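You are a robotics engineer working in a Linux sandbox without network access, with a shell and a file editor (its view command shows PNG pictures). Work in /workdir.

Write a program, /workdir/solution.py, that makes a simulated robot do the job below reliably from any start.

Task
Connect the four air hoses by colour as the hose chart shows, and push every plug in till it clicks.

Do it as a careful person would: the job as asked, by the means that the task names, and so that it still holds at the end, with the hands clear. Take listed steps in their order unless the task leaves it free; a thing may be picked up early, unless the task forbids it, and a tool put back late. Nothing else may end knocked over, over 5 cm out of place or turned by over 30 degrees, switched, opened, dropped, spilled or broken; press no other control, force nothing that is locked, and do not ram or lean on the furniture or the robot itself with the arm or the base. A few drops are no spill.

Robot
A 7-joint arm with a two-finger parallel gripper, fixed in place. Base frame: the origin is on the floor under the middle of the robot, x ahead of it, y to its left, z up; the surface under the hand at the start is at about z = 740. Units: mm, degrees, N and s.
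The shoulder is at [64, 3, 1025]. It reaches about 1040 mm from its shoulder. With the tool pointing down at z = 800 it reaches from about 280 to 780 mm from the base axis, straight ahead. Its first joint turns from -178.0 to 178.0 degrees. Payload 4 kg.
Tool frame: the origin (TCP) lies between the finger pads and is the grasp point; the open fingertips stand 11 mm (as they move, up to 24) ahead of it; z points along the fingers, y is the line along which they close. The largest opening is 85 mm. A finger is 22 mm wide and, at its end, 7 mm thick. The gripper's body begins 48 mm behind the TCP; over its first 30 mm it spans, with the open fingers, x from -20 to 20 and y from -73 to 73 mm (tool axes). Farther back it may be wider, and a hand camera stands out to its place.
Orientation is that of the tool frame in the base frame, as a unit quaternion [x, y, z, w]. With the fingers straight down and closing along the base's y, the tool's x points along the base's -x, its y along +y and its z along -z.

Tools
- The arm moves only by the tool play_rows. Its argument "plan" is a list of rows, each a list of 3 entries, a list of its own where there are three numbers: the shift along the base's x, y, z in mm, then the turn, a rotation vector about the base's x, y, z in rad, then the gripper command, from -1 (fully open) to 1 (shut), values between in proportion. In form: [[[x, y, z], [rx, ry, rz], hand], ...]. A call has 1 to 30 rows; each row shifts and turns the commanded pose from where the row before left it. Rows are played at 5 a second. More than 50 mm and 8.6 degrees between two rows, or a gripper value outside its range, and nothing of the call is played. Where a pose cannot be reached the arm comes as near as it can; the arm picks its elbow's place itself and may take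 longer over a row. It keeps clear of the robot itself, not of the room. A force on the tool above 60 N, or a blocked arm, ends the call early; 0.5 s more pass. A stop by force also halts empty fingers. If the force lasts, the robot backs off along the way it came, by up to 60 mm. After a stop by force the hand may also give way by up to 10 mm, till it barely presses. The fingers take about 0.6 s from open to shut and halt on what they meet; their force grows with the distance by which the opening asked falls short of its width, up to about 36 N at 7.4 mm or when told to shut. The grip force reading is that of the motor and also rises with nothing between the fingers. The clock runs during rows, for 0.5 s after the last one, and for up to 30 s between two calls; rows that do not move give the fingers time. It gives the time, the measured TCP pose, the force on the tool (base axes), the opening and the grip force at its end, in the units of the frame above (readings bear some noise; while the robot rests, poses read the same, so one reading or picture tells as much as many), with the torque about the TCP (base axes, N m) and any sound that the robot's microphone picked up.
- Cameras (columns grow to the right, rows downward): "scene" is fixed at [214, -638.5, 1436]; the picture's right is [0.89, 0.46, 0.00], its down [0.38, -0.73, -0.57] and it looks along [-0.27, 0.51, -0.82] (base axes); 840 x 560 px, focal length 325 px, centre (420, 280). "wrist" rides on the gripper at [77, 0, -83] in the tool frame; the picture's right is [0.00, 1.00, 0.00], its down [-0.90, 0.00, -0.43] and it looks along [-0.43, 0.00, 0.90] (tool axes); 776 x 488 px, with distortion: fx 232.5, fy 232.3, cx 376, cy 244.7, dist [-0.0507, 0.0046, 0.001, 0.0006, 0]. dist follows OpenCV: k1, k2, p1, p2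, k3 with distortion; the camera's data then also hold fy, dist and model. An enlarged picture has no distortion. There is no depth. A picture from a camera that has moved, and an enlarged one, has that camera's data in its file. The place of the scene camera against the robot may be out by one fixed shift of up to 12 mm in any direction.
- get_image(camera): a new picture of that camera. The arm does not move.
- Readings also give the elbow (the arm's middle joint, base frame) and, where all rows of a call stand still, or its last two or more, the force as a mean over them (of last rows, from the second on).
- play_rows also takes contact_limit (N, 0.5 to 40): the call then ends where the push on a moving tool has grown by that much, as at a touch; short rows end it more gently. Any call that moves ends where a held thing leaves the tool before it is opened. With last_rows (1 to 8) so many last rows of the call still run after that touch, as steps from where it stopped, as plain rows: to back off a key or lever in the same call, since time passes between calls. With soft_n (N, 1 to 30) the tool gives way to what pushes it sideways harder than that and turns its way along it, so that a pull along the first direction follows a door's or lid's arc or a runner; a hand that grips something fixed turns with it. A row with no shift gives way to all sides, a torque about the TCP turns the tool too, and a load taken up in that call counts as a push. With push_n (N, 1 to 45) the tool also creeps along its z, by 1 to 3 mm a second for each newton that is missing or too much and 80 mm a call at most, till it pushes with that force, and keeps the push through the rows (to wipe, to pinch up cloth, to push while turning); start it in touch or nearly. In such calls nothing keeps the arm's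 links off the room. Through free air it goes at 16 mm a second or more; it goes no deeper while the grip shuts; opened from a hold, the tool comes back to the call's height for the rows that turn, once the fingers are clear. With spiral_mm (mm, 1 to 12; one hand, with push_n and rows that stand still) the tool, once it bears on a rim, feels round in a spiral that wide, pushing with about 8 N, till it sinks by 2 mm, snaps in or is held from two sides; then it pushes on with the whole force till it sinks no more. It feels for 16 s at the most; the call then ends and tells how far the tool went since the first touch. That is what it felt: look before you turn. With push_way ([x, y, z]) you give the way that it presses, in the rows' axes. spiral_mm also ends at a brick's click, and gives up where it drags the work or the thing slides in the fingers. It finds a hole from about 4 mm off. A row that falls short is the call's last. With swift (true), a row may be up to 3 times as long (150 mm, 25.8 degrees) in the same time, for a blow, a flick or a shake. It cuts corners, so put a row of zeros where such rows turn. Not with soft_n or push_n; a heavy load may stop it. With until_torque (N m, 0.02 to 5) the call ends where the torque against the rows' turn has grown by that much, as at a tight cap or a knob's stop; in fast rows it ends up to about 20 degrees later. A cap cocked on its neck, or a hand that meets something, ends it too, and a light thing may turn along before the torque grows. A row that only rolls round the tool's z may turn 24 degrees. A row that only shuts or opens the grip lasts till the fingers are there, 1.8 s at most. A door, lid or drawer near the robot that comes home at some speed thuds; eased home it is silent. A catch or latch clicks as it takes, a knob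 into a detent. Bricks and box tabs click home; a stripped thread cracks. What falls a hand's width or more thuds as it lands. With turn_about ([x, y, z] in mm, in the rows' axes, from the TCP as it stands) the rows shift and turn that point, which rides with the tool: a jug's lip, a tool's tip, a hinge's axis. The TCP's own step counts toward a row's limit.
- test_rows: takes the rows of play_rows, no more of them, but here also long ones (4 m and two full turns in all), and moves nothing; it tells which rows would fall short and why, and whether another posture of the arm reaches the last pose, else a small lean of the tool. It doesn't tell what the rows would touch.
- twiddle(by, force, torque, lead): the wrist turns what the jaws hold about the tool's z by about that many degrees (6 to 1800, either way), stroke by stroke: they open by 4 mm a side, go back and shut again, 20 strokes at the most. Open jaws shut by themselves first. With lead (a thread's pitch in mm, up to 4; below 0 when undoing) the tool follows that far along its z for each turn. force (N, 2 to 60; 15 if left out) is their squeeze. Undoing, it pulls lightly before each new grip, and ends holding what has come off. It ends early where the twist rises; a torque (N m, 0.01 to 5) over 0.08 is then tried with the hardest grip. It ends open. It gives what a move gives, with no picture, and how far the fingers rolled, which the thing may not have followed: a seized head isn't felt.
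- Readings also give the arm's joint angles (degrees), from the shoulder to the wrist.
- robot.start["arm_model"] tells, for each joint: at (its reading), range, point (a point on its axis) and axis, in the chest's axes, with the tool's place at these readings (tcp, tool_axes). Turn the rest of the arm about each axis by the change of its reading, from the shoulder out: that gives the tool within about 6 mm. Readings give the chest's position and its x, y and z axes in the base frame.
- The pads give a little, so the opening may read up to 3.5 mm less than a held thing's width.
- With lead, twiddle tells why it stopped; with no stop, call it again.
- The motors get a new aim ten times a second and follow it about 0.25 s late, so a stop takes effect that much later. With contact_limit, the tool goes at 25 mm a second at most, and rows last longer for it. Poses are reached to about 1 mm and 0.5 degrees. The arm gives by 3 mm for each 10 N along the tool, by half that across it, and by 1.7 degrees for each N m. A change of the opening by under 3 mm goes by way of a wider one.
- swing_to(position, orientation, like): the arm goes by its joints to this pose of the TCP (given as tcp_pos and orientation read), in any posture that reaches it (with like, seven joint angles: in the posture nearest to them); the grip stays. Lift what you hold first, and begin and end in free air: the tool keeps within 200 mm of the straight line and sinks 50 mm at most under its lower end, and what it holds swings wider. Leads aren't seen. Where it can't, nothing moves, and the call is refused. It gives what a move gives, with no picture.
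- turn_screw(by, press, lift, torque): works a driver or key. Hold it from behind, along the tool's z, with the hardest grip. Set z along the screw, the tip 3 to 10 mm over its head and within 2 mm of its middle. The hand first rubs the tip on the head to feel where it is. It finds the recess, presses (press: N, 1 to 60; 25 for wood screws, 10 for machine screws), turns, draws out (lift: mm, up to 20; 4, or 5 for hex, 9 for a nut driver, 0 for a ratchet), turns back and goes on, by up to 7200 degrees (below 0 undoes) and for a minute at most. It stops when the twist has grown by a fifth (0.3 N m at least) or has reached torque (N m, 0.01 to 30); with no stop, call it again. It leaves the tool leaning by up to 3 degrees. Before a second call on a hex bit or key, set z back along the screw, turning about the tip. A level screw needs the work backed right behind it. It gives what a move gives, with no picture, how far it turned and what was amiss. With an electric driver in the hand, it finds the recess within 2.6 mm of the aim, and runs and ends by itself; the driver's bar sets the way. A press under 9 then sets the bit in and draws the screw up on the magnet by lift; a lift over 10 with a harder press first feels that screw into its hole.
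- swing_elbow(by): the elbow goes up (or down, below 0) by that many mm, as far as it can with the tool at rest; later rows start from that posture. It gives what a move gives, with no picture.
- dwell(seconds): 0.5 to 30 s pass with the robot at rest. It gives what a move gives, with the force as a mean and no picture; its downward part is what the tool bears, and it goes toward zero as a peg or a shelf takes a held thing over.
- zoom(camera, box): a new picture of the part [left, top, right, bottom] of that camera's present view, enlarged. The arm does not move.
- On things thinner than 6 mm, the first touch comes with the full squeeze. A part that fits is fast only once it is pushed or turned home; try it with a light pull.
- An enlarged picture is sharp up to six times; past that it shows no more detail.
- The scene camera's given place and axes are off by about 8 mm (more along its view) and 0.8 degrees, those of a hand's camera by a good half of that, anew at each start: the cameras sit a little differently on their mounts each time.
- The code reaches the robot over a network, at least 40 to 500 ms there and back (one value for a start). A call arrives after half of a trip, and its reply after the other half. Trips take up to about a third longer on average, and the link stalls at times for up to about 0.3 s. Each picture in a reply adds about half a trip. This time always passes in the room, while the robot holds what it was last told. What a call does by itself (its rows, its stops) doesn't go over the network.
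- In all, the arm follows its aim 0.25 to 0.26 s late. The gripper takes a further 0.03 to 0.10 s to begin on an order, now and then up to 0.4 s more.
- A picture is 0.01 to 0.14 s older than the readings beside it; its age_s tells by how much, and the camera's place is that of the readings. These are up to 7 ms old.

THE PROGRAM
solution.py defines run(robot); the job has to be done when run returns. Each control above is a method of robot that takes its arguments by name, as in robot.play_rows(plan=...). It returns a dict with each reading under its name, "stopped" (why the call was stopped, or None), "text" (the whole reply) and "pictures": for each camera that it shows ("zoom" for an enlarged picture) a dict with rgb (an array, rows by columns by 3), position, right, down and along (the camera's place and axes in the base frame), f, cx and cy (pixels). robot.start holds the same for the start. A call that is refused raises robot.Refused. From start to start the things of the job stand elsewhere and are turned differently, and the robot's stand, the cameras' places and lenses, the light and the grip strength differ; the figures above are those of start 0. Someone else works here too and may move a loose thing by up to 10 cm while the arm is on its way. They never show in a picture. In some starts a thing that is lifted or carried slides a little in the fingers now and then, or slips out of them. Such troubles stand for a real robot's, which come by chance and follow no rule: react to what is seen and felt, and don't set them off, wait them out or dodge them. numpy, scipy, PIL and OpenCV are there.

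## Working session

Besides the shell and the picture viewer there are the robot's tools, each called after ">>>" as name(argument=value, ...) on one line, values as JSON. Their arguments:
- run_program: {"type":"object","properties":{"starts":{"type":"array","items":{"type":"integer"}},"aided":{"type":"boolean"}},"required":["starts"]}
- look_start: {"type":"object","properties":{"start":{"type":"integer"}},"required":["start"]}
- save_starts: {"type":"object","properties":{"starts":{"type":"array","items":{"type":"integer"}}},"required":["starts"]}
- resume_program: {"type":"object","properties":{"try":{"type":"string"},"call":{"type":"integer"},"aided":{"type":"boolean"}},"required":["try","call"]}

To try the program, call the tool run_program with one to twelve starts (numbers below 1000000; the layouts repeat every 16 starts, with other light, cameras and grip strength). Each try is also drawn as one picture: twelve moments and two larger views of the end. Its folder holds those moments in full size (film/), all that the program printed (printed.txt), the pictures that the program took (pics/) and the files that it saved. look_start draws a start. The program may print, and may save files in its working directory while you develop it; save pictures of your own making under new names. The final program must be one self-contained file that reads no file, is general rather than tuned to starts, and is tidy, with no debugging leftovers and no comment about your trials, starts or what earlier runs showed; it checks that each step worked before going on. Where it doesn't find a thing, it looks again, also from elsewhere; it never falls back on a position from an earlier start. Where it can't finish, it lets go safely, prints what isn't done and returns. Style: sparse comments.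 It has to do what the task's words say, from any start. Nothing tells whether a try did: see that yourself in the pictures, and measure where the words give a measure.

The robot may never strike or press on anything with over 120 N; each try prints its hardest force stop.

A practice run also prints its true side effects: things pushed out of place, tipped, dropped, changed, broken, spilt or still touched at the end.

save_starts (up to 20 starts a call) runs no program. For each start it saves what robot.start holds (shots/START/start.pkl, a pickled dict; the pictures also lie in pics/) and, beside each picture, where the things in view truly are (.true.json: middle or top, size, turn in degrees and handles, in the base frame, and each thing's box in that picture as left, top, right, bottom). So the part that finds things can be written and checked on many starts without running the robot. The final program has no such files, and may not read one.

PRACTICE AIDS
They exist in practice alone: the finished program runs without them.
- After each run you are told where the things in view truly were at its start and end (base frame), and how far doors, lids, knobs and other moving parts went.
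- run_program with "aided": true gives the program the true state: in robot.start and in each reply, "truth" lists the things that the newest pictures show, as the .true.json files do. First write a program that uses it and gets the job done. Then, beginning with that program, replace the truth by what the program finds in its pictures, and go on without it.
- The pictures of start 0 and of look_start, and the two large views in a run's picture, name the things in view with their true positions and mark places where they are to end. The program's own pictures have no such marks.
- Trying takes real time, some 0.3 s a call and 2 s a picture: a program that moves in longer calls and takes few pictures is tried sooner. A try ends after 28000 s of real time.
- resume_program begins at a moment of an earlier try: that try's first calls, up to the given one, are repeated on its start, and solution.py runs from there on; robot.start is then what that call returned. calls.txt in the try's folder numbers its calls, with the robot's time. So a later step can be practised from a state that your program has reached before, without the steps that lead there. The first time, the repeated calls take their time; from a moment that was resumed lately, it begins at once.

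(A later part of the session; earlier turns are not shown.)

```bash
cd /workdir && sed 's/stopped in row 8: it sank.*measured one/SANK/;s/{.*//;s/stopped in row \([0-9]*\): the force.*tool got/r\1/' runs/037_start169/log.txt | cut -c1-170; ls runs/036_start169 | grep -c inspect; ls runs/036_start169/{world,start}* runs/037_start169; grep -n "round_rod" src/*.py | wc -l
```

```text
[525] inspect black (346,-65,7|58,-0|0.63) 
[525] direct 11.44 least 1.71 shift 7.58
[525] PLAN black None cost 7.58 lean 0 flip 1 lead 0.0 from (346,-65,7|58,-0|0.63) to (438,-60,17|-15,0|0.00) easy -73 top 30
[529] near [-0.    0.42 -2.19] 0.39 0.66
[533] down [0.32 0.79 0.61] None
[534] width 16.1 [-0.1  0.6 -0.5]
[554] inspect black (439,-58,7|8,0|0.61) (505,-324,7|-134,0|0.30) 
[554] PLAN black B cost 10.34 lean 55 flip 1 lead 0.0 from (439,-58,7|8,0|0.67) to (24,-160,90|-35,-0|0.00) easy -143 top 251
[559] near [ 0.    0.8  -0.79] 0.5 0.66
[561] down [-1.27  0.74  0.34] None
[562] width 16.0 [ 0.1 -0.3  0. ]
[571] hover [-0.29 -0.79  0.07]
[572] touch [-0.    0.52 -7.07] [ 0.4 -0.7 -2.3]
[573] pushed 14 [2.19 0.19 1.53] [ 1.1 -1.   0.5] ['snap'] SANK 15.6
[574] pushed 20 [1.53 0.48 2.33] [-3.7  1.8 19.3] [None] None 15.6
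[575] SEATED B
32
runs/036_start169/start.pkl
runs/036_start169/world_039.pkl

runs/037_start169:
calls.txt
film
film.png
hover_571.pkl
inspect_525.pkl
inspect_554.pkl
log.txt
near_529.pkl
near_559.pkl
pics
printed.txt
snap_515.pkl
snap_542.pkl
solution.py
start.pkl
trace.txt
7
```

```bash
cd /workdir; ls; wc -l src/*.py; cat dev/build.py; cat /tmp/r.py
```

```text
dev
pics
runs
shots
solution.py
src
start0
   436 src/a_core.py
   269 src/b_move.py
   351 src/c_survey.py
   298 src/d_sight.py
   390 src/e_plan.py
   546 src/f_work.py
  2290 total
import sys,glob,re
# build.py final | dev [extra files]
mode=sys.argv[1]
src=''.join(open(f).read() for f in sorted(glob.glob('/workdir/src/*.py')))
if mode=='final':
    src=''.join(l for l in src.splitlines(True) if not l.rstrip().endswith('# dbg'))
    src=re.sub(r'except Trouble as trouble:\n(\s+)(continue|pass)',r'except Trouble:\n\1\2',src)
    open('/workdir/solution.py','w').write(src)
else:
    src+=open('/workdir/dev/debug.py').read()
    open('/workdir/dev/sol.py','w').write(src)
    for f in sys.argv[2:]: src+='\n\n'+open(f).read()
    open('/workdir/solution.py','w').write(src)
compile(src,'solution.py','exec')
def run(robot):
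    def f():
        w = restore(robot, '/workdir/runs/036_start169/snap_515.pkl')
        w.connect('black', 0)
    guarded(f)
```

```bash
cd /workdir; cat src/a_core.py src/b_move.py
```

```text
"""Connect four air hoses as the hose chart shows and click every plug home."""
import contextlib
import functools
import itertools
from collections import namedtuple

import cv2
import numpy as np
from PIL import Image, ImageDraw, ImageFont
from scipy import ndimage
from scipy.optimize import least_squares, linear_sum_assignment
from scipy.sparse.csgraph import connected_components, dijkstra
from scipy.spatial import cKDTree
from scipy.spatial.transform import Rotation as Rot

UP = np.array([0., 0., 1.])
COLOURS = ("red", "green", "blue", "black")
VALVE, GRIPPER, CYLINDER = "1234", "AB", "CD"

# Sizes of the parts in mm. A plug's place is the middle of its hexagon.
TABLE_GUESS = 740.
PORT_HEIGHT, BLOCK_HEIGHT, PORT_PITCH, LABEL_OFFSET = 56.5, 42.5, 60., 25.
HEX_FLAT, HEX_CORNER, HEX_HALF = 7., 8.08, 12.
SLEEVE_RADIUS, SLEEVE_FOOT, COLLAR_RADIUS, COLLAR_FOOT = 8.8, 16., 7.7, 3.5
NOSE_RADIUS, NOSE_END, FERRULE_RADIUS, FERRULE_END = 4., 24., 4.5, -22.
CHART_WIDTH, CHART_HEIGHT, CHART_LEAN = 420., 305., np.radians(29)
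CHART_CIRCLES = np.array([[x, 214.] for x in (-102, -34, 34, 102)]
                         + [[x, 74.] for x in (-142, -74, 68, 136)])
# Boxes round the middle of a block's ports: left, right, front, back, height.
BLOCK_BOXES = {
    VALVE: [(-119, 119, -36, 22, 43), (-112, 112, 20, 52, 40), (-146, 146, -35, 28, 5)],
    GRIPPER: [(-56, 56, -38, 20, 43), (-56, 56, -47, -36, 34), (-45, 45, -88, -40, 32), (-71, 71, -35, 27, 5)],
    CYLINDER: [(-47, 47, -34, 20, 43), (46, 77, -12, 8, 32), (-47, 47, -46, 38, 5)],
}
UNDER_ROD, NEAR_ROD = (43, 68, -18, 14, 24), 30.
FINGER_TIP, FINGER_HALF = 24., 11.
CAMERA = np.array([77., 0., -83.])
CAMERA_AXES = np.array([[0, -0.903, -0.429], [1, 0, 0], [0, -0.429, 0.903]])
CAMERA_AIM = np.array([-0.32, 0., 0.947])
SEATED, HOVER, TETHER, TAUT, ARCH, IN_THE_OPEN = 12., 22., 340., 250., 225., 85.
PLUG_WIDTHS, HOSE_WIDTHS = (11.5, 17.3), (0.9, 10.)
SURE, LIKELY, PROUD = 0.6, 0.5, 0.38
PATIENCE_S = 6000

Pose = namedtuple("Pose", "p R")
# With a `lead`, it stands for a place on the hose that many mm behind the plug.
Plug = namedtuple("Plug", "centre axis roll score free lead", defaults=(0., 0., UP, 0.))
Way = namedtuple("Way", "cost poses postures approach")
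Move = namedtuple("Move", "cost plug hold opening end easy twist port brush way low",
                  defaults=(0., None, (), None, False))


class Trouble(Exception):
    """A step did not work out."""


class HeldUp(Trouble):
    """Something held back a hose that was being carried."""


class Impasse(Trouble):
    """There is no step to try."""


def unit(v):
    v = np.asarray(v, float)
    return v / np.sqrt((v * v).sum(-1, keepdims=True) + 1e-18)


def dist(a, b):
    return np.linalg.norm(np.subtract(a, b), axis=-1)


def flat(v):
    return np.asarray(v, float) * [1, 1, 0]


def heading(deg):
    a = np.radians(deg)
    return np.stack([np.cos(a), np.sin(a), np.zeros_like(a)], -1)


def bearing(v):
    return np.degrees(np.arctan2(v[..., 1], v[..., 0]))


def wrap(deg):
    return (deg + 180) % 360 - 180


def angle_between(a, b):
    return np.degrees(np.arccos(np.clip(np.sum(unit(a) * unit(b), -1), -1, 1)))


def ramp(x, low, high):
    return np.clip((x - low) / (high - low), 0, 1)


def frame(z, x):
    z = unit(z)
    x = unit(x - z * (z @ x))
    return np.column_stack([x, np.cross(z, x), z])


def aimed(yaw, tilt):
    """Axes whose z leans by `tilt` from straight down towards the heading `yaw`; y is level."""
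    s, c = np.sin(np.radians(tilt)), np.cos(np.radians(tilt))
    return frame(heading(yaw) * s - UP * c, heading(yaw) * c + UP * s)


def aim_of(R):
    yaw = bearing(np.cross(UP, R[:, 1]))
    return yaw, np.degrees(np.arctan2(R[:, 2] @ heading(yaw), -R[2, 2]))


def turn(axis, deg):
    return Rot.from_rotvec(unit(axis) * np.radians(deg)).as_matrix()


def plane_turn(angle, i, j):
    m = np.zeros(np.shape(angle) + (3, 3))
    m[..., 3 - i - j, 3 - i - j] = 1
    m[..., i, i] = m[..., j, j] = np.cos(angle)
    m[..., j, i], m[..., i, j] = np.sin(angle), -np.sin(angle)
    return m


def rz(angle):
    return plane_turn(angle, 0, 1)


def ry(angle):
    return plane_turn(angle, 2, 0)


def rotation_between(Ra, Rb):
    return Rot.from_matrix(Rb @ Ra.T).as_rotvec()


def between(a, b, step=35., degrees=10.):
    """Poses on the straight way from a (left out) to b."""
    w = rotation_between(a.R, b.R)
    n = int(max(dist(a.p, b.p) / step, np.degrees(np.linalg.norm(w)) / degrees)) + 1
    return [Pose(a.p + (b.p - a.p) * t, Rot.from_rotvec(w * t).as_matrix() @ a.R)
            for t in np.arange(1, n + 1) / n]


def steps(length, step=40.):
    n = int(length / step) + 1
    return np.arange(1, n + 1) / n


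def shifted(pose, by):
    return Pose(pose.p + by, pose.R)


def sample(image, uv):
    uv = np.clip(uv, -1e4, 1e4).astype(np.float32)
    return cv2.remap(image, uv[..., 0], uv[..., 1], cv2.INTER_LINEAR)


def grid(origin, right, up, half_w, half_h, step):
    """Points of a plane, laid out as a picture."""
    a = np.arange(-half_w, half_w + step / 2, step)[None, :, None]
    b = np.arange(half_h, -half_h - step / 2, -step)[:, None, None]
    return origin + a * right + b * up


class View:
    """A picture with its camera; `mount` corrects how the camera sits on the hand."""

    def __init__(self, picture, hand=None, mount=np.zeros(6)):
        self.picture, self.hand, self.rgb = picture, hand, picture["rgb"]
        axes = np.column_stack([picture[k] for k in ("right", "down", "along")])
        self.pos = picture["position"] + axes @ mount[:3]
        self.axes = axes @ Rot.from_rotvec(mount[3:]).as_matrix()
        self.f = np.array([picture["f"], picture.get("fy", picture["f"])])
        self.centre = np.array([picture["cx"], picture["cy"]])
        self.dist = picture.get("dist")

    def remounted(self, mount):
        return View(self.picture, self.hand, mount)

    def depth(self, points):
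        return (points - self.pos) @ self.axes[:, 2]

    def scale(self, points):
        return self.f[0] / np.maximum(self.depth(points), 1)

    def project(self, points):
        c = (points - self.pos) @ self.axes
        xy = c[..., :2] / np.maximum(c[..., 2:], 1e-3)
        if self.dist is not None:
            k1, k2, p1, p2, k3 = self.dist
            x, y = xy[..., 0], xy[..., 1]
            r = np.minimum(x * x + y * y, 9)
            xy = np.stack([x * k + 2 * p1 * x * y + p2 * (r + 2 * x * x),
                           y * k + 2 * p2 * x * y + p1 * (r + 2 * y * y)], -1)
        return xy * self.f + self.centre

    def rays(self, uv):
        xy = (uv - self.centre) / self.f
        if self.dist is not None and len(xy):
            xy = cv2.undistortPoints(xy[:, None], np.eye(3), np.array(self.dist))[:, 0]
        return unit(np.column_stack([xy, np.ones(len(xy))]) @ self.axes.T)

    def cut(self, points):
        return sample(self.rgb, self.project(points))

    def unhidden(self, boxes=()):
        """Mask of the pixels that neither the hand nor the given boxes cover."""
        mask = np.ones(self.rgb.shape[:2], np.uint8)
        c = (self.hand[:, :3] - self.pos) @ self.axes
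        balls = self.hand[(c[:, 2] > self.hand[:, 3]) & (c[:, 2] > 0.4 * np.linalg.norm(c, axis=1))]
        for uv, r in zip(self.project(balls[:, :3]), self.scale(balls[:, :3]) * balls[:, 3]):
            cv2.circle(mask, (int(uv[0]), int(uv[1])), int(1.15 * r + 1 + self.f[0] / 80), 0, -1)
        for centre, axes, half in boxes:
            points = centre + (np.array(list(itertools.product(np.linspace(-1, 1, 7), repeat=3))) * (half + 2)) @ axes.T
            points = points[self.depth(points) > 0.35 * dist(points, self.pos)]
            if len(points):
                cv2.fillConvexPoly(mask, cv2.convexHull(self.project(points).astype(np.int32)), 0)
        return mask

    def sees(self, points, boxes=()):
        ahead = self.depth(points) > 0.35 * dist(points, self.pos)
        return (sample(self.unhidden(boxes), self.project(points)) > 0) & ahead


class Arm:
    """The arm as shoulder, elbow and wrist; exact enough to choose postures."""

    SWIVELS = np.arange(-90, 91, 10.)

    def __init__(self, start):
        model = start["arm_model"]
        points = np.array(model["point"]) + start["chest position"]
        self.shoulder = np.array([points[0, 0], points[0, 1], points[1, 2]])
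        self.upper, self.fore = dist(points[3], points[1]), dist(points[5], points[3])
        self.hand = dist(model["tcp"], model["point"][5])
        self.low, self.high = np.array(model["range"]).T
        self.low[3] = 16

    def forward(self, q):
        q = np.radians(q)
        a = rz(q[..., 0]) @ ry(q[..., 1])
        b = a @ rz(-q[..., 2]) @ ry(q[..., 3])
        c = b @ rz(-q[..., 4]) @ ry(q[..., 5]) @ rz(np.pi - q[..., 6])
        elbow = self.shoulder + self.upper * a[..., 2]
        wrist = elbow + self.fore * b[..., 2]
        return Pose(wrist + self.hand * c[..., 2], c), elbow, wrist

    def inverse(self, pose):
        """Postures that reach the pose, and how awkward each is."""
        d = pose.p - self.hand * pose.R[:, 2] - self.shoulder
        span = np.linalg.norm(d)
        bend = (span ** 2 - self.upper ** 2 - self.fore ** 2) / (2 * self.upper * self.fore)
        if abs(bend) >= 1:
            return np.zeros((0, 7)), np.zeros(0)
        d = d / span
        side = unit(np.cross(UP, d))
        swivel = np.radians(self.SWIVELS)[:, None]
        out = np.cos(swivel) * np.cross(d, side) + np.sin(swivel) * side
        c = (span ** 2 + self.upper ** 2 - self.fore ** 2) / (2 * span * self.upper)
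        u = c * d + np.sqrt(1 - c * c) * out
        q1, q2 = np.arctan2(u[:, 1], u[:, 0]), np.arccos(u[:, 2])
        a = rz(q1) @ ry(q2)
        f = np.einsum("nij,ni->nj", a, span * d - self.upper * u)
        q3, q4 = -np.arctan2(f[:, 1], f[:, 0]), np.full(len(u), np.arccos(bend))
        m = (a @ rz(-q3) @ ry(q4)).transpose(0, 2, 1) @ pose.R
        q5, q6 = -np.arctan2(m[:, 1, 2], m[:, 0, 2]), np.arccos(np.clip(m[:, 2, 2], -1, 1))
        q7 = np.pi - np.arctan2(m[:, 2, 1], -m[:, 2, 0])
        q = np.degrees(np.column_stack([q1, q2, q3, q4, q5, q6, q7]))
        q = wrap(np.vstack([q, q * [1, 1, 1, 1, 1, -1, 1] + [0, 0, 0, 0, 180, 0, 180]]))
        slack = np.minimum(q - self.low, self.high - q).min(1)
        cost = ((np.tile(self.SWIVELS, 2) / 55) ** 2 + 2 * ramp(slack, 22, 5)
                + 2 * ramp(abs(q[:, 5]), 25, 5) + 2 * ramp(abs(q[:, 2]), 90, 130))
        return q[slack > 5], cost[slack > 5]

    def reachable(self, pose):
        """The pose, moved in or out if the wrist would be too far or too near."""
        d = pose.p - self.hand * pose.R[:, 2] - self.shoulder
        span = np.clip(np.linalg.norm(d), 285, self.upper + self.fore - 18)
        return shifted(pose, unit(flat(d)) * np.sqrt(max(span ** 2 - d[2] ** 2, 0)) - flat(d))

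    def links(self, q):
        _, elbow, wrist = self.forward(q)
        parts = [self.shoulder + (elbow - self.shoulder) * t for t in (0.7, 1)]
        parts += [elbow + (wrist - elbow) * t for t in (0.25, 0.5, 0.75)]
        centres = np.stack(parts, -2)
        return np.concatenate([centres, np.full(centres.shape[:-1] + (1,), 58.)], -1)


N_TIPS = 24


@functools.lru_cache(64)
def hand_model(width):
    """Spheres (x, y, z, radius) in the tool frame; the first N_TIPS are the pads."""
    y = width / 2
    balls = [(x, s * (y + 3.5), z, 3.5)
             for s in (-1, 1) for x in (-7.5, 0, 7.5) for z in (20.5, 12, 3, -7)]
    for s in (-1, 1):
        balls += [(0, s * (y + 8), 6, 8), (0, s * (y + 10), -6, 10), (0, s * (y + 8), -24, 18),
                  (0, s * (y + 24), -24, 14), (0, s * (0.55 * y + 40), -44, 16),
                  (0, s * (0.25 * y + 51), -66, 16), (0, s * 24, -46, 19), (0, s * 26, -78, 22),
                  (-42, s * 12, -95, 15), (-42, s * 12, -112, 15),
                  (81, s * 9, -96, 19), (61, s * 30, -153, 19)]
    balls += [(0, 0, -66, 21), (52, 0, -113, 9), (61, 0, -153, 19), (0, 0, -122, 40),
              (0, 0, -165, 41), (0, 0, -210, 41), (0, 0, -255, 46), (0, 0, -310, 54)]
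    return np.array(balls, float)


def laden_model(hold):
    """Like hand_model, with a plug in the fingers; the last sphere is its tail."""
    plug = [[*(hold.p + s * hold.R[:, 2]), r] for s, r in ((20, 4.5), (7, 8.3), (0, 8.3), (-7, 8.3), (-18, 5))]
    return np.vstack([hand_model(16), plug])


def placed(balls, pose):
    centres = np.einsum("...ij,nj->...ni", pose.R, balls[:, :3]) + pose.p[..., None, :]
    return np.concatenate([centres, np.broadcast_to(balls[:, 3:], centres.shape[:-1] + (1,))], -1)


def stacked(poses):
    return Pose(np.array([q.p for q in poses]), np.array([q.R for q in poses]))


class World:
    """What is known of the bench, for keeping clear of it."""

    def __init__(self, shoulder):
        self.shoulder, self.table = shoulder, TABLE_GUESS
        self.ports, self.seated, self.traces, self.boxes, self.chart_boxes = {}, {}, {}, [], []
        self.chart = self.middle = self.right = self.back = self.hoses = None

    def set_ports(self, ports, back):
        self.ports = ports
        self.middle = np.mean(list(ports.values()), 0)
        self.table = self.middle[2] - PORT_HEIGHT
        self.back, self.right = back, np.cross(back, UP)
        self.boxes = [self.box_at(names, *box) for names, boxes in BLOCK_BOXES.items() for box in boxes]

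    def box_at(self, names, x0, x1, y0, y1, height):
        row = np.array([self.ports[n] for n in names])
        right = unit(flat(row[-1] - row[0]))
        axes = frame(UP, right * np.sign(right @ self.right))
        centre = row.mean(0) + axes @ [(x0 + x1) / 2, (y0 + y1) / 2, height / 2 - PORT_HEIGHT]
        return centre, axes, np.array([x1 - x0, y1 - y0, height]) / 2

    def set_chart(self, chart):
        self.chart = foot, right, up = chart
        self.chart_boxes = [
            (foot + up * CHART_HEIGHT / 2, frame(up, right), np.array([CHART_WIDTH / 2 + 8, 9, CHART_HEIGHT / 2 + 8])),
            (foot + np.cross(UP, right) * 115 + UP * 30, frame(UP, right), np.array([CHART_WIDTH / 2 + 8, 85, 30]))]

    def gap(self, balls, table=True, skip=None):
        """Distance of each sphere from the hard things, but for the port `skip`."""
        p = balls[..., :3].reshape(-1, 3)
        posts = np.array([[*self.shoulder + 60 * UP, 70]] + [
            [*top[:2], top[2] + 40 * (name in self.seated), 9.5] for name, top in self.ports.items() if name != skip])
        out = np.hypot(p[:, :1] - posts[:, 0], p[:, 1:2] - posts[:, 1]) - posts[:, 3]
        d = np.hypot(np.maximum(out, 0), np.maximum(p[:, 2:] - posts[:, 2], 0)).min(1)
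        if self.boxes:
            centres, axes, halves = (np.array(v) for v in zip(*self.boxes, *self.chart_boxes))
            e = abs((p - centres[:, None]) @ axes) - halves[:, None]
            outside = np.maximum(e, 0)
            inside = np.minimum(np.maximum(np.maximum(e[..., 0], e[..., 1]), e[..., 2]), 0)
< truncated lines 369-386 >
...floor_under(self, point, reach):
        """The height of the table or of the highest block within reach of a place."""
        return max([self.table] + [centre[2] + half[2] for centre, axes, half in self.boxes
                                   if (abs((point - centre) @ axes) < half + reach)[:2].all()])

    def hemmed_in(self, plugs):
        """The plugs, the one with the least room round it first."""
        return sorted(plugs, key=lambda plug: self.room_at(plug.centre))

    def outward(self, place):
        return self.right * (1 if (place - self.middle) @ self.right > 0 else -1)

    def anchor(self, colour):
        """Where the hose leaves its seated plug, if it has one."""
        tops = [self.ports[name] + (SEATED - FERRULE_END) * UP for name, c in self.seated.items() if c == colour]
        return tops[0] if tops else None

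    def under_rod(self, colour, margin=0):
        """Whether a hose runs under the cylinder's rod, where it would catch when lifted."""
        centre, axes, half = self.box_at(CYLINDER, *UNDER_ROD)
        return (abs((self.traces[colour] - centre) @ axes) < half + margin).all(1).sum() >= 3

    def hose_over(self, name, colour):
        """The level offset and direction of a hose of another colour that hangs over a port, or None."""
        for other in sorted(set(self.seated.values()) - {colour}):
            points = self.traces[other] - self.ports[name]
            points = flat(points[(abs(points[:, 2] - 25) < 25) & (dist(flat(points), 0) < 25)])
            if np.sum(dist(points, 0) < 10) >= 5:
                _, spread, ways = np.linalg.svd(points - points.mean(0), full_matrices=False)
                if spread[0] > 3 * spread[1]:
                    return points.mean(0) - ways[0] * (points.mean(0) @ ways[0]), ways[0]

    def hose_gap(self, balls):
        if self.hoses is None:
            return np.full(balls.shape[:-1], 1e3)
        return np.minimum(self.hoses.query(balls[..., :3], distance_upper_bound=120)[0], 120) - balls[..., 3]

    def mind_hoses(self, colour=None, plug=None):
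        """Choose the traced hoses to keep clear of: all but one colour, or all but one plug of it."""
        parts = [np.zeros((0, 3))] + [p for c, p in self.traces.items() if c != colour]
        if plug is not None and colour in self.traces:
            own, reach = self.traces[colour], 30 if plug.lead else 17
            along = np.clip((own - plug.centre) @ plug.axis, -reach, reach)
            parts.append(own[dist(own, plug.centre + along[:, None] * plug.axis) > (18 if plug.lead else 12)])
        points = np.vstack(parts)
        self.hoses = cKDTree(points) if len(points) else None

    def top_near(self, place, reach):
        """The height of the highest hose or block within reach of a place."""
        points = np.vstack([self.middle] + list(self.traces.values()))
        return max(points[dist(flat(points), flat(place)) < reach, 2].max(initial=0), self.middle[2] + 35)


class Mover:
    """Moves the arm, works the fingers and takes pictures."""

    def __init__(self, robot):
        self.robot, self.start, self.state = robot, robot.start, robot.start
        self.arm = Arm(robot.start)
        self.world = World(self.arm.shoulder)
        self.opening = robot.start["width"]
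        self.mount = np.zeros(6)
        self.sounds = []

    @property
    def pose(self):
        return Pose(np.array(self.state["tcp_pos"]), Rot.from_quat(self.state["orientation"]).as_matrix())

    @property
    def joints(self):
        return np.array(self.state["joint angles"])

    @property
    def width(self):
        return self.state["width"]

    @property
    def force(self):
        return np.array(self.state["contact_force"])

    def call(self, control, **arguments):
        try:
            reply = getattr(self.robot, control)(**arguments)
        except self.robot.Refused as refusal:
            trace(control, arguments, {"refused": refusal})  # dbg
            raise Trouble(f"{control} was refused: {refusal}") from None
        if "heard" in reply:
            self.sounds.append(str(reply["heard"]))
        if "tcp_pos" in reply:
            self.state = reply
        trace(control, arguments, reply)  # dbg
        return reply

    def row(self, shift=(0, 0, 0), rotation=(0, 0, 0)):
        return [[float(v) for v in shift], [float(v) for v in rotation],
                float(np.clip(1 - 2 * self.opening / 85, -1, 1))]

    def grip(self, opening):
        self.opening = opening
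        self.call("play_rows", plan=[self.row()] * 2)

    def glide(self, poses, limit=None, step=40.):
        """Go straight from pose to pose; false if something stopped the arm."""
        rows, last = [], self.pose
        for goal in poses:
            for pose in between(last, goal, step, 7.):
                rows.append(self.row(pose.p - last.p, rotation_between(last.R, pose.R)))
                last = pose
        options = {} if limit is None else {"contact_limit": limit}
        for i in range(0, len(rows), 30):
            reply = self.call("play_rows", plan=rows[i:i + 30], **options)
            if reply["stopped"] or "out of reach" in reply["text"]:
                return False
        return True

    def trim(self, pose, tolerance):
        for _ in range(2):
            if dist(self.pose.p, pose.p) > tolerance:
                self.glide([pose], 4)

    def settle(self, pose):
        """Make up the last few millimetres to a pose; the joints do that more exactly than rows."""
        self.trim(pose, 4)
        if 0.5 < dist(self.pose.p, pose.p) < 6:
            try:
                self.swing(pose, self.joints)
            except Trouble:
                self.trim(pose, 1.5)

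    def swing(self, pose, q):
        reply = self.call("swing_to", position=[float(v) for v in pose.p], like=[float(v) for v in q],
                          orientation=[float(v) for v in Rot.from_matrix(pose.R).as_quat()])
        if reply["stopped"]:
            raise Trouble(f"the arm was stopped: {reply['stopped']}")

    def postures(self, pose):
        q, cost = self.arm.inverse(pose)
        if len(q):
            links = self.arm.links(q)
            keep = self.world.gap(links).min(1) > 15
            keep &= (links[:, 1, :3] - self.arm.shoulder) @ unit(flat(pose.p - self.arm.shoulder)) > -60
            q, cost = q[keep], cost[keep]
        return q, cost

    def track(self, poses, start, pull=1.):
        """The cheapest smooth run of postures along the poses, with its cost; None if there is none."""
        layers, total = [], None
        for pose in poses:
            q, cost = self.postures(pose)
            if not len(q):
                return None
            if total is None:
                total, parent = cost + pull * abs(q - start).max(1) / 60, None
            else:
                change = q[:, None] - layers[-1][0]
                steps = total + (change ** 2).sum(2) / 1500 + 1e4 * (abs(change).max(2) > 38)
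                total, parent = steps.min(1) + cost * 4 / len(poses), steps.argmin(1)
            layers.append((q, parent))
            if total.min() >= 1e4:
                return None
        i, run = total.argmin(), []
        for q, parent in reversed(layers):
            run.append(q[i])
            i = None if parent is None else parent[i]
        return run[::-1], total.min()

    def follow(self, poses, run, tries=1):
        """Glide along tracked poses, putting the elbow back where it strays; returns how many were passed.

        After a touch it goes on, up to `tries` times in all, unless something keeps pulling.
        """
        done = 0
        while done < len(poses) and tries:
            part = poses[done:done + 4]
            if self.glide(part, 4):
                done += len(part)
                if run and done < len(poses) and abs(self.joints - run[done - 1]).max() > 25:
                    self.mend_posture(part[-1], run[done - 1])
            else:
                note("stopped", self.state["stopped"], self.force, self.width)  # dbg
                done += int(np.argmin([dist(self.pose.p, pose.p) for pose in part]))
                tries -= 1
                if np.linalg.norm(self.force) > 3 or self.width < 0.5:
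                    break
        return done

    def mend_posture(self, pose, q):
        """Bring the arm into the posture q; failing that, raise the elbow as high as it is there."""
        with contextlib.suppress(Trouble):
            if self.swing_margin(self.joints, q, hoses=False) > 0:
                return self.swing(pose, q)
        lower = self.arm.forward(q)[1][2] - self.arm.forward(self.joints)[1][2]
        with contextlib.suppress(Trouble):
            if lower > 8:
                self.call("swing_elbow", by=float(lower))
                note("ELBOW", lower, np.round(self.joints - q))  # dbg

    def pursue(self, poses, tries):
        """Follow poses for which no postures were planned; true if the last is reached."""
        run = self.track(poses, self.joints, 6)
        return self.follow(poses, run and run[0], tries) == len(poses)

    def swing_margin(self, a, b, hoses=True):
        """How much room is to spare when the joints go evenly from a to b."""
        q = np.linspace(a, b, int(abs(b - a).max() / 3) + 2)
        pose = self.arm.forward(q)[0]
        hand = placed(hand_model(self.width), pose)
        balls = np.concatenate([hand, self.arm.links(q)], 1)
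        room = self.world.gap(balls).min(1)
        if hoses:
            room = np.minimum(room, self.world.hose_gap(balls).min(1) + 8)
        if self.world.chart is None:
            room = np.minimum(room, (hand[..., 2] - hand[..., 3]).min(1) - self.world.table - 245)
        moved = np.minimum(dist(pose.p, pose.p[0]), dist(pose.p, pose.p[-1]))
        need = np.minimum(min(room[0], room[-1]) - 4 + 0.15 * moved, 28)
        return (room - need).min()

    def route(self, goal, q):
        """Postures by way of which the arm gets to q through free air."""
        def raised(pose, near, height):
            if height == 0:
                return [near]
            for inward in (0, 70, 140):
                pull = unit(flat(self.arm.shoulder - pose.p))
                options, cost = self.postures(shifted(pose, UP * height + pull * inward))
                if len(options):
                    return [near, options[(abs(options - near).max(1) / 25 + cost).argmin()]]
            return None

        best, heights = None, (0, 70, 150, 260)
        for h0, h1 in sorted(itertools.product(heights, heights), key=sum):
            out, back = raised(self.pose, self.joints, h0), raised(goal, q, h1)
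            if out is None or back is None:
                continue
            way = out + back[::-1]
            legs = list(zip(way, way[1:]))
            margin = min(self.swing_margin(a, b) for a, b in legs)
            if margin > 0:
                return way
            hard = min(self.swing_margin(a, b, hoses=False) for a, b in legs)
            margin += 10 * min(hard, 0)
            if hard > -8 and (best is None or margin > best[0]):
                best = margin, way
        if best is None:
            raise Trouble("no free way for the arm")
        return best[1]

    def travel(self, goal, q):
        way = self.route(goal, q)
        stops = []
        for a, b in zip(way, way[1:]):
            stops += list(np.linspace(a, b, int(abs(b - a).max() / 75) + 2)[1:])
        for stop in stops[:-1]:
            self.swing(self.arm.forward(stop)[0], stop)
        self.swing(goal, q)

    def go_to_any(self, choices):
        """Travel to the handiest of the (pose, cost) choices that has room."""
        ranked = []
        for pose, extra in sorted(choices, key=lambda choice: choice[1]):
            if len(ranked) >= 120:
                break
            q, cost = self.postures(pose)
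            if not len(q):
                continue
            hand = placed(hand_model(self.width), pose)
            if self.world.gap(hand).min() < 35 or self.world.hose_gap(hand).min() < 25:
                continue
            cost = cost + extra + abs(q - self.joints).max(1) / 45
            ranked.append((cost.min(), pose, q[cost.argmin()]))
        for _, pose, q in sorted(ranked, key=lambda r: r[0])[:8]:
            try:
                return self.travel(pose, q)
            except Trouble as trouble:
                note("travel:", trouble)  # dbg
                continue
        raise Trouble("no free place to look from")

    def look_at(self, target, distances, way=-UP, facing=None, floor=0., show=None):
        """Put the camera where it sees the target along `way`, the fingers above `floor`.

        It is turned so that the hand hides few of the points `show`.
        """
        choices = []
        for k, distance in enumerate(distances):
            for lean, side in [(0, 0)] + [(12, s) for s in range(0, 360, 90)]:
                sight = turn(heading(side), lean) @ unit(way)
                eye = target - sight * distance
                for yaw in range(0, 360, 20):
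                    R = frame(sight, heading(yaw)) @ frame(CAMERA_AIM, np.array([1., 0, 0])).T
                    place = eye - R @ CAMERA
                    pose = self.arm.reachable(Pose(np.r_[place[:2], max(place[2], floor)], R))
                    wrong = dist(pose.p, place) / 12 + (0 if facing is None else abs(wrap(yaw - facing)) / 10)
                    if show is not None:
                        x, y, z = (((show - pose.p) @ R - CAMERA) @ CAMERA_AXES).T
                        hidden = (y > 0.06 * z + 0.75 * np.maximum(abs(x) - 0.3 * z, 0)) | (abs(y) > 0.9 * z)
                        wrong += 8 * np.mean(hidden | (abs(x) > 1.35 * z))
                    choices.append((pose, 1.5 * k + lean / 10 + wrong))
        self.go_to_any(choices)

    def view(self, reply):
        picture = next(iter(reply["pictures"].values()))
        return View(picture, placed(hand_model(self.width), self.pose), self.mount)

    def picture(self):
        return self.view(self.call("get_image", camera="wrist"))

    def zoom(self, points, margin):
        """An enlarged picture of the points with `margin` mm round them."""
        start = Pose(np.array(self.start["tcp_pos"]), Rot.from_quat(self.start["orientation"]).as_matrix())
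        points = np.atleast_2d(points)
        then = (points - self.pose.p) @ self.pose.R @ start.R.T + start.p
        lens = View(self.start["pictures"]["wrist"], None, self.mount)
        uv, pad = lens.project(then), margin * lens.scale(then)[:, None]
        size = np.array(lens.rgb.shape[1::-1])
        low, high = np.clip((uv - pad).min(0), 0, size), np.clip((uv + pad).max(0), 0, size)
        half = size / 2 * np.clip(((high - low) / size).max(), 1 / 6.5, 1)
        middle = np.clip((low + high) / 2, half, size - half)
        box = [int(v) for v in np.r_[middle - half, middle + half]]
        return self.view(self.call("zoom", camera="wrist", box=box))
```

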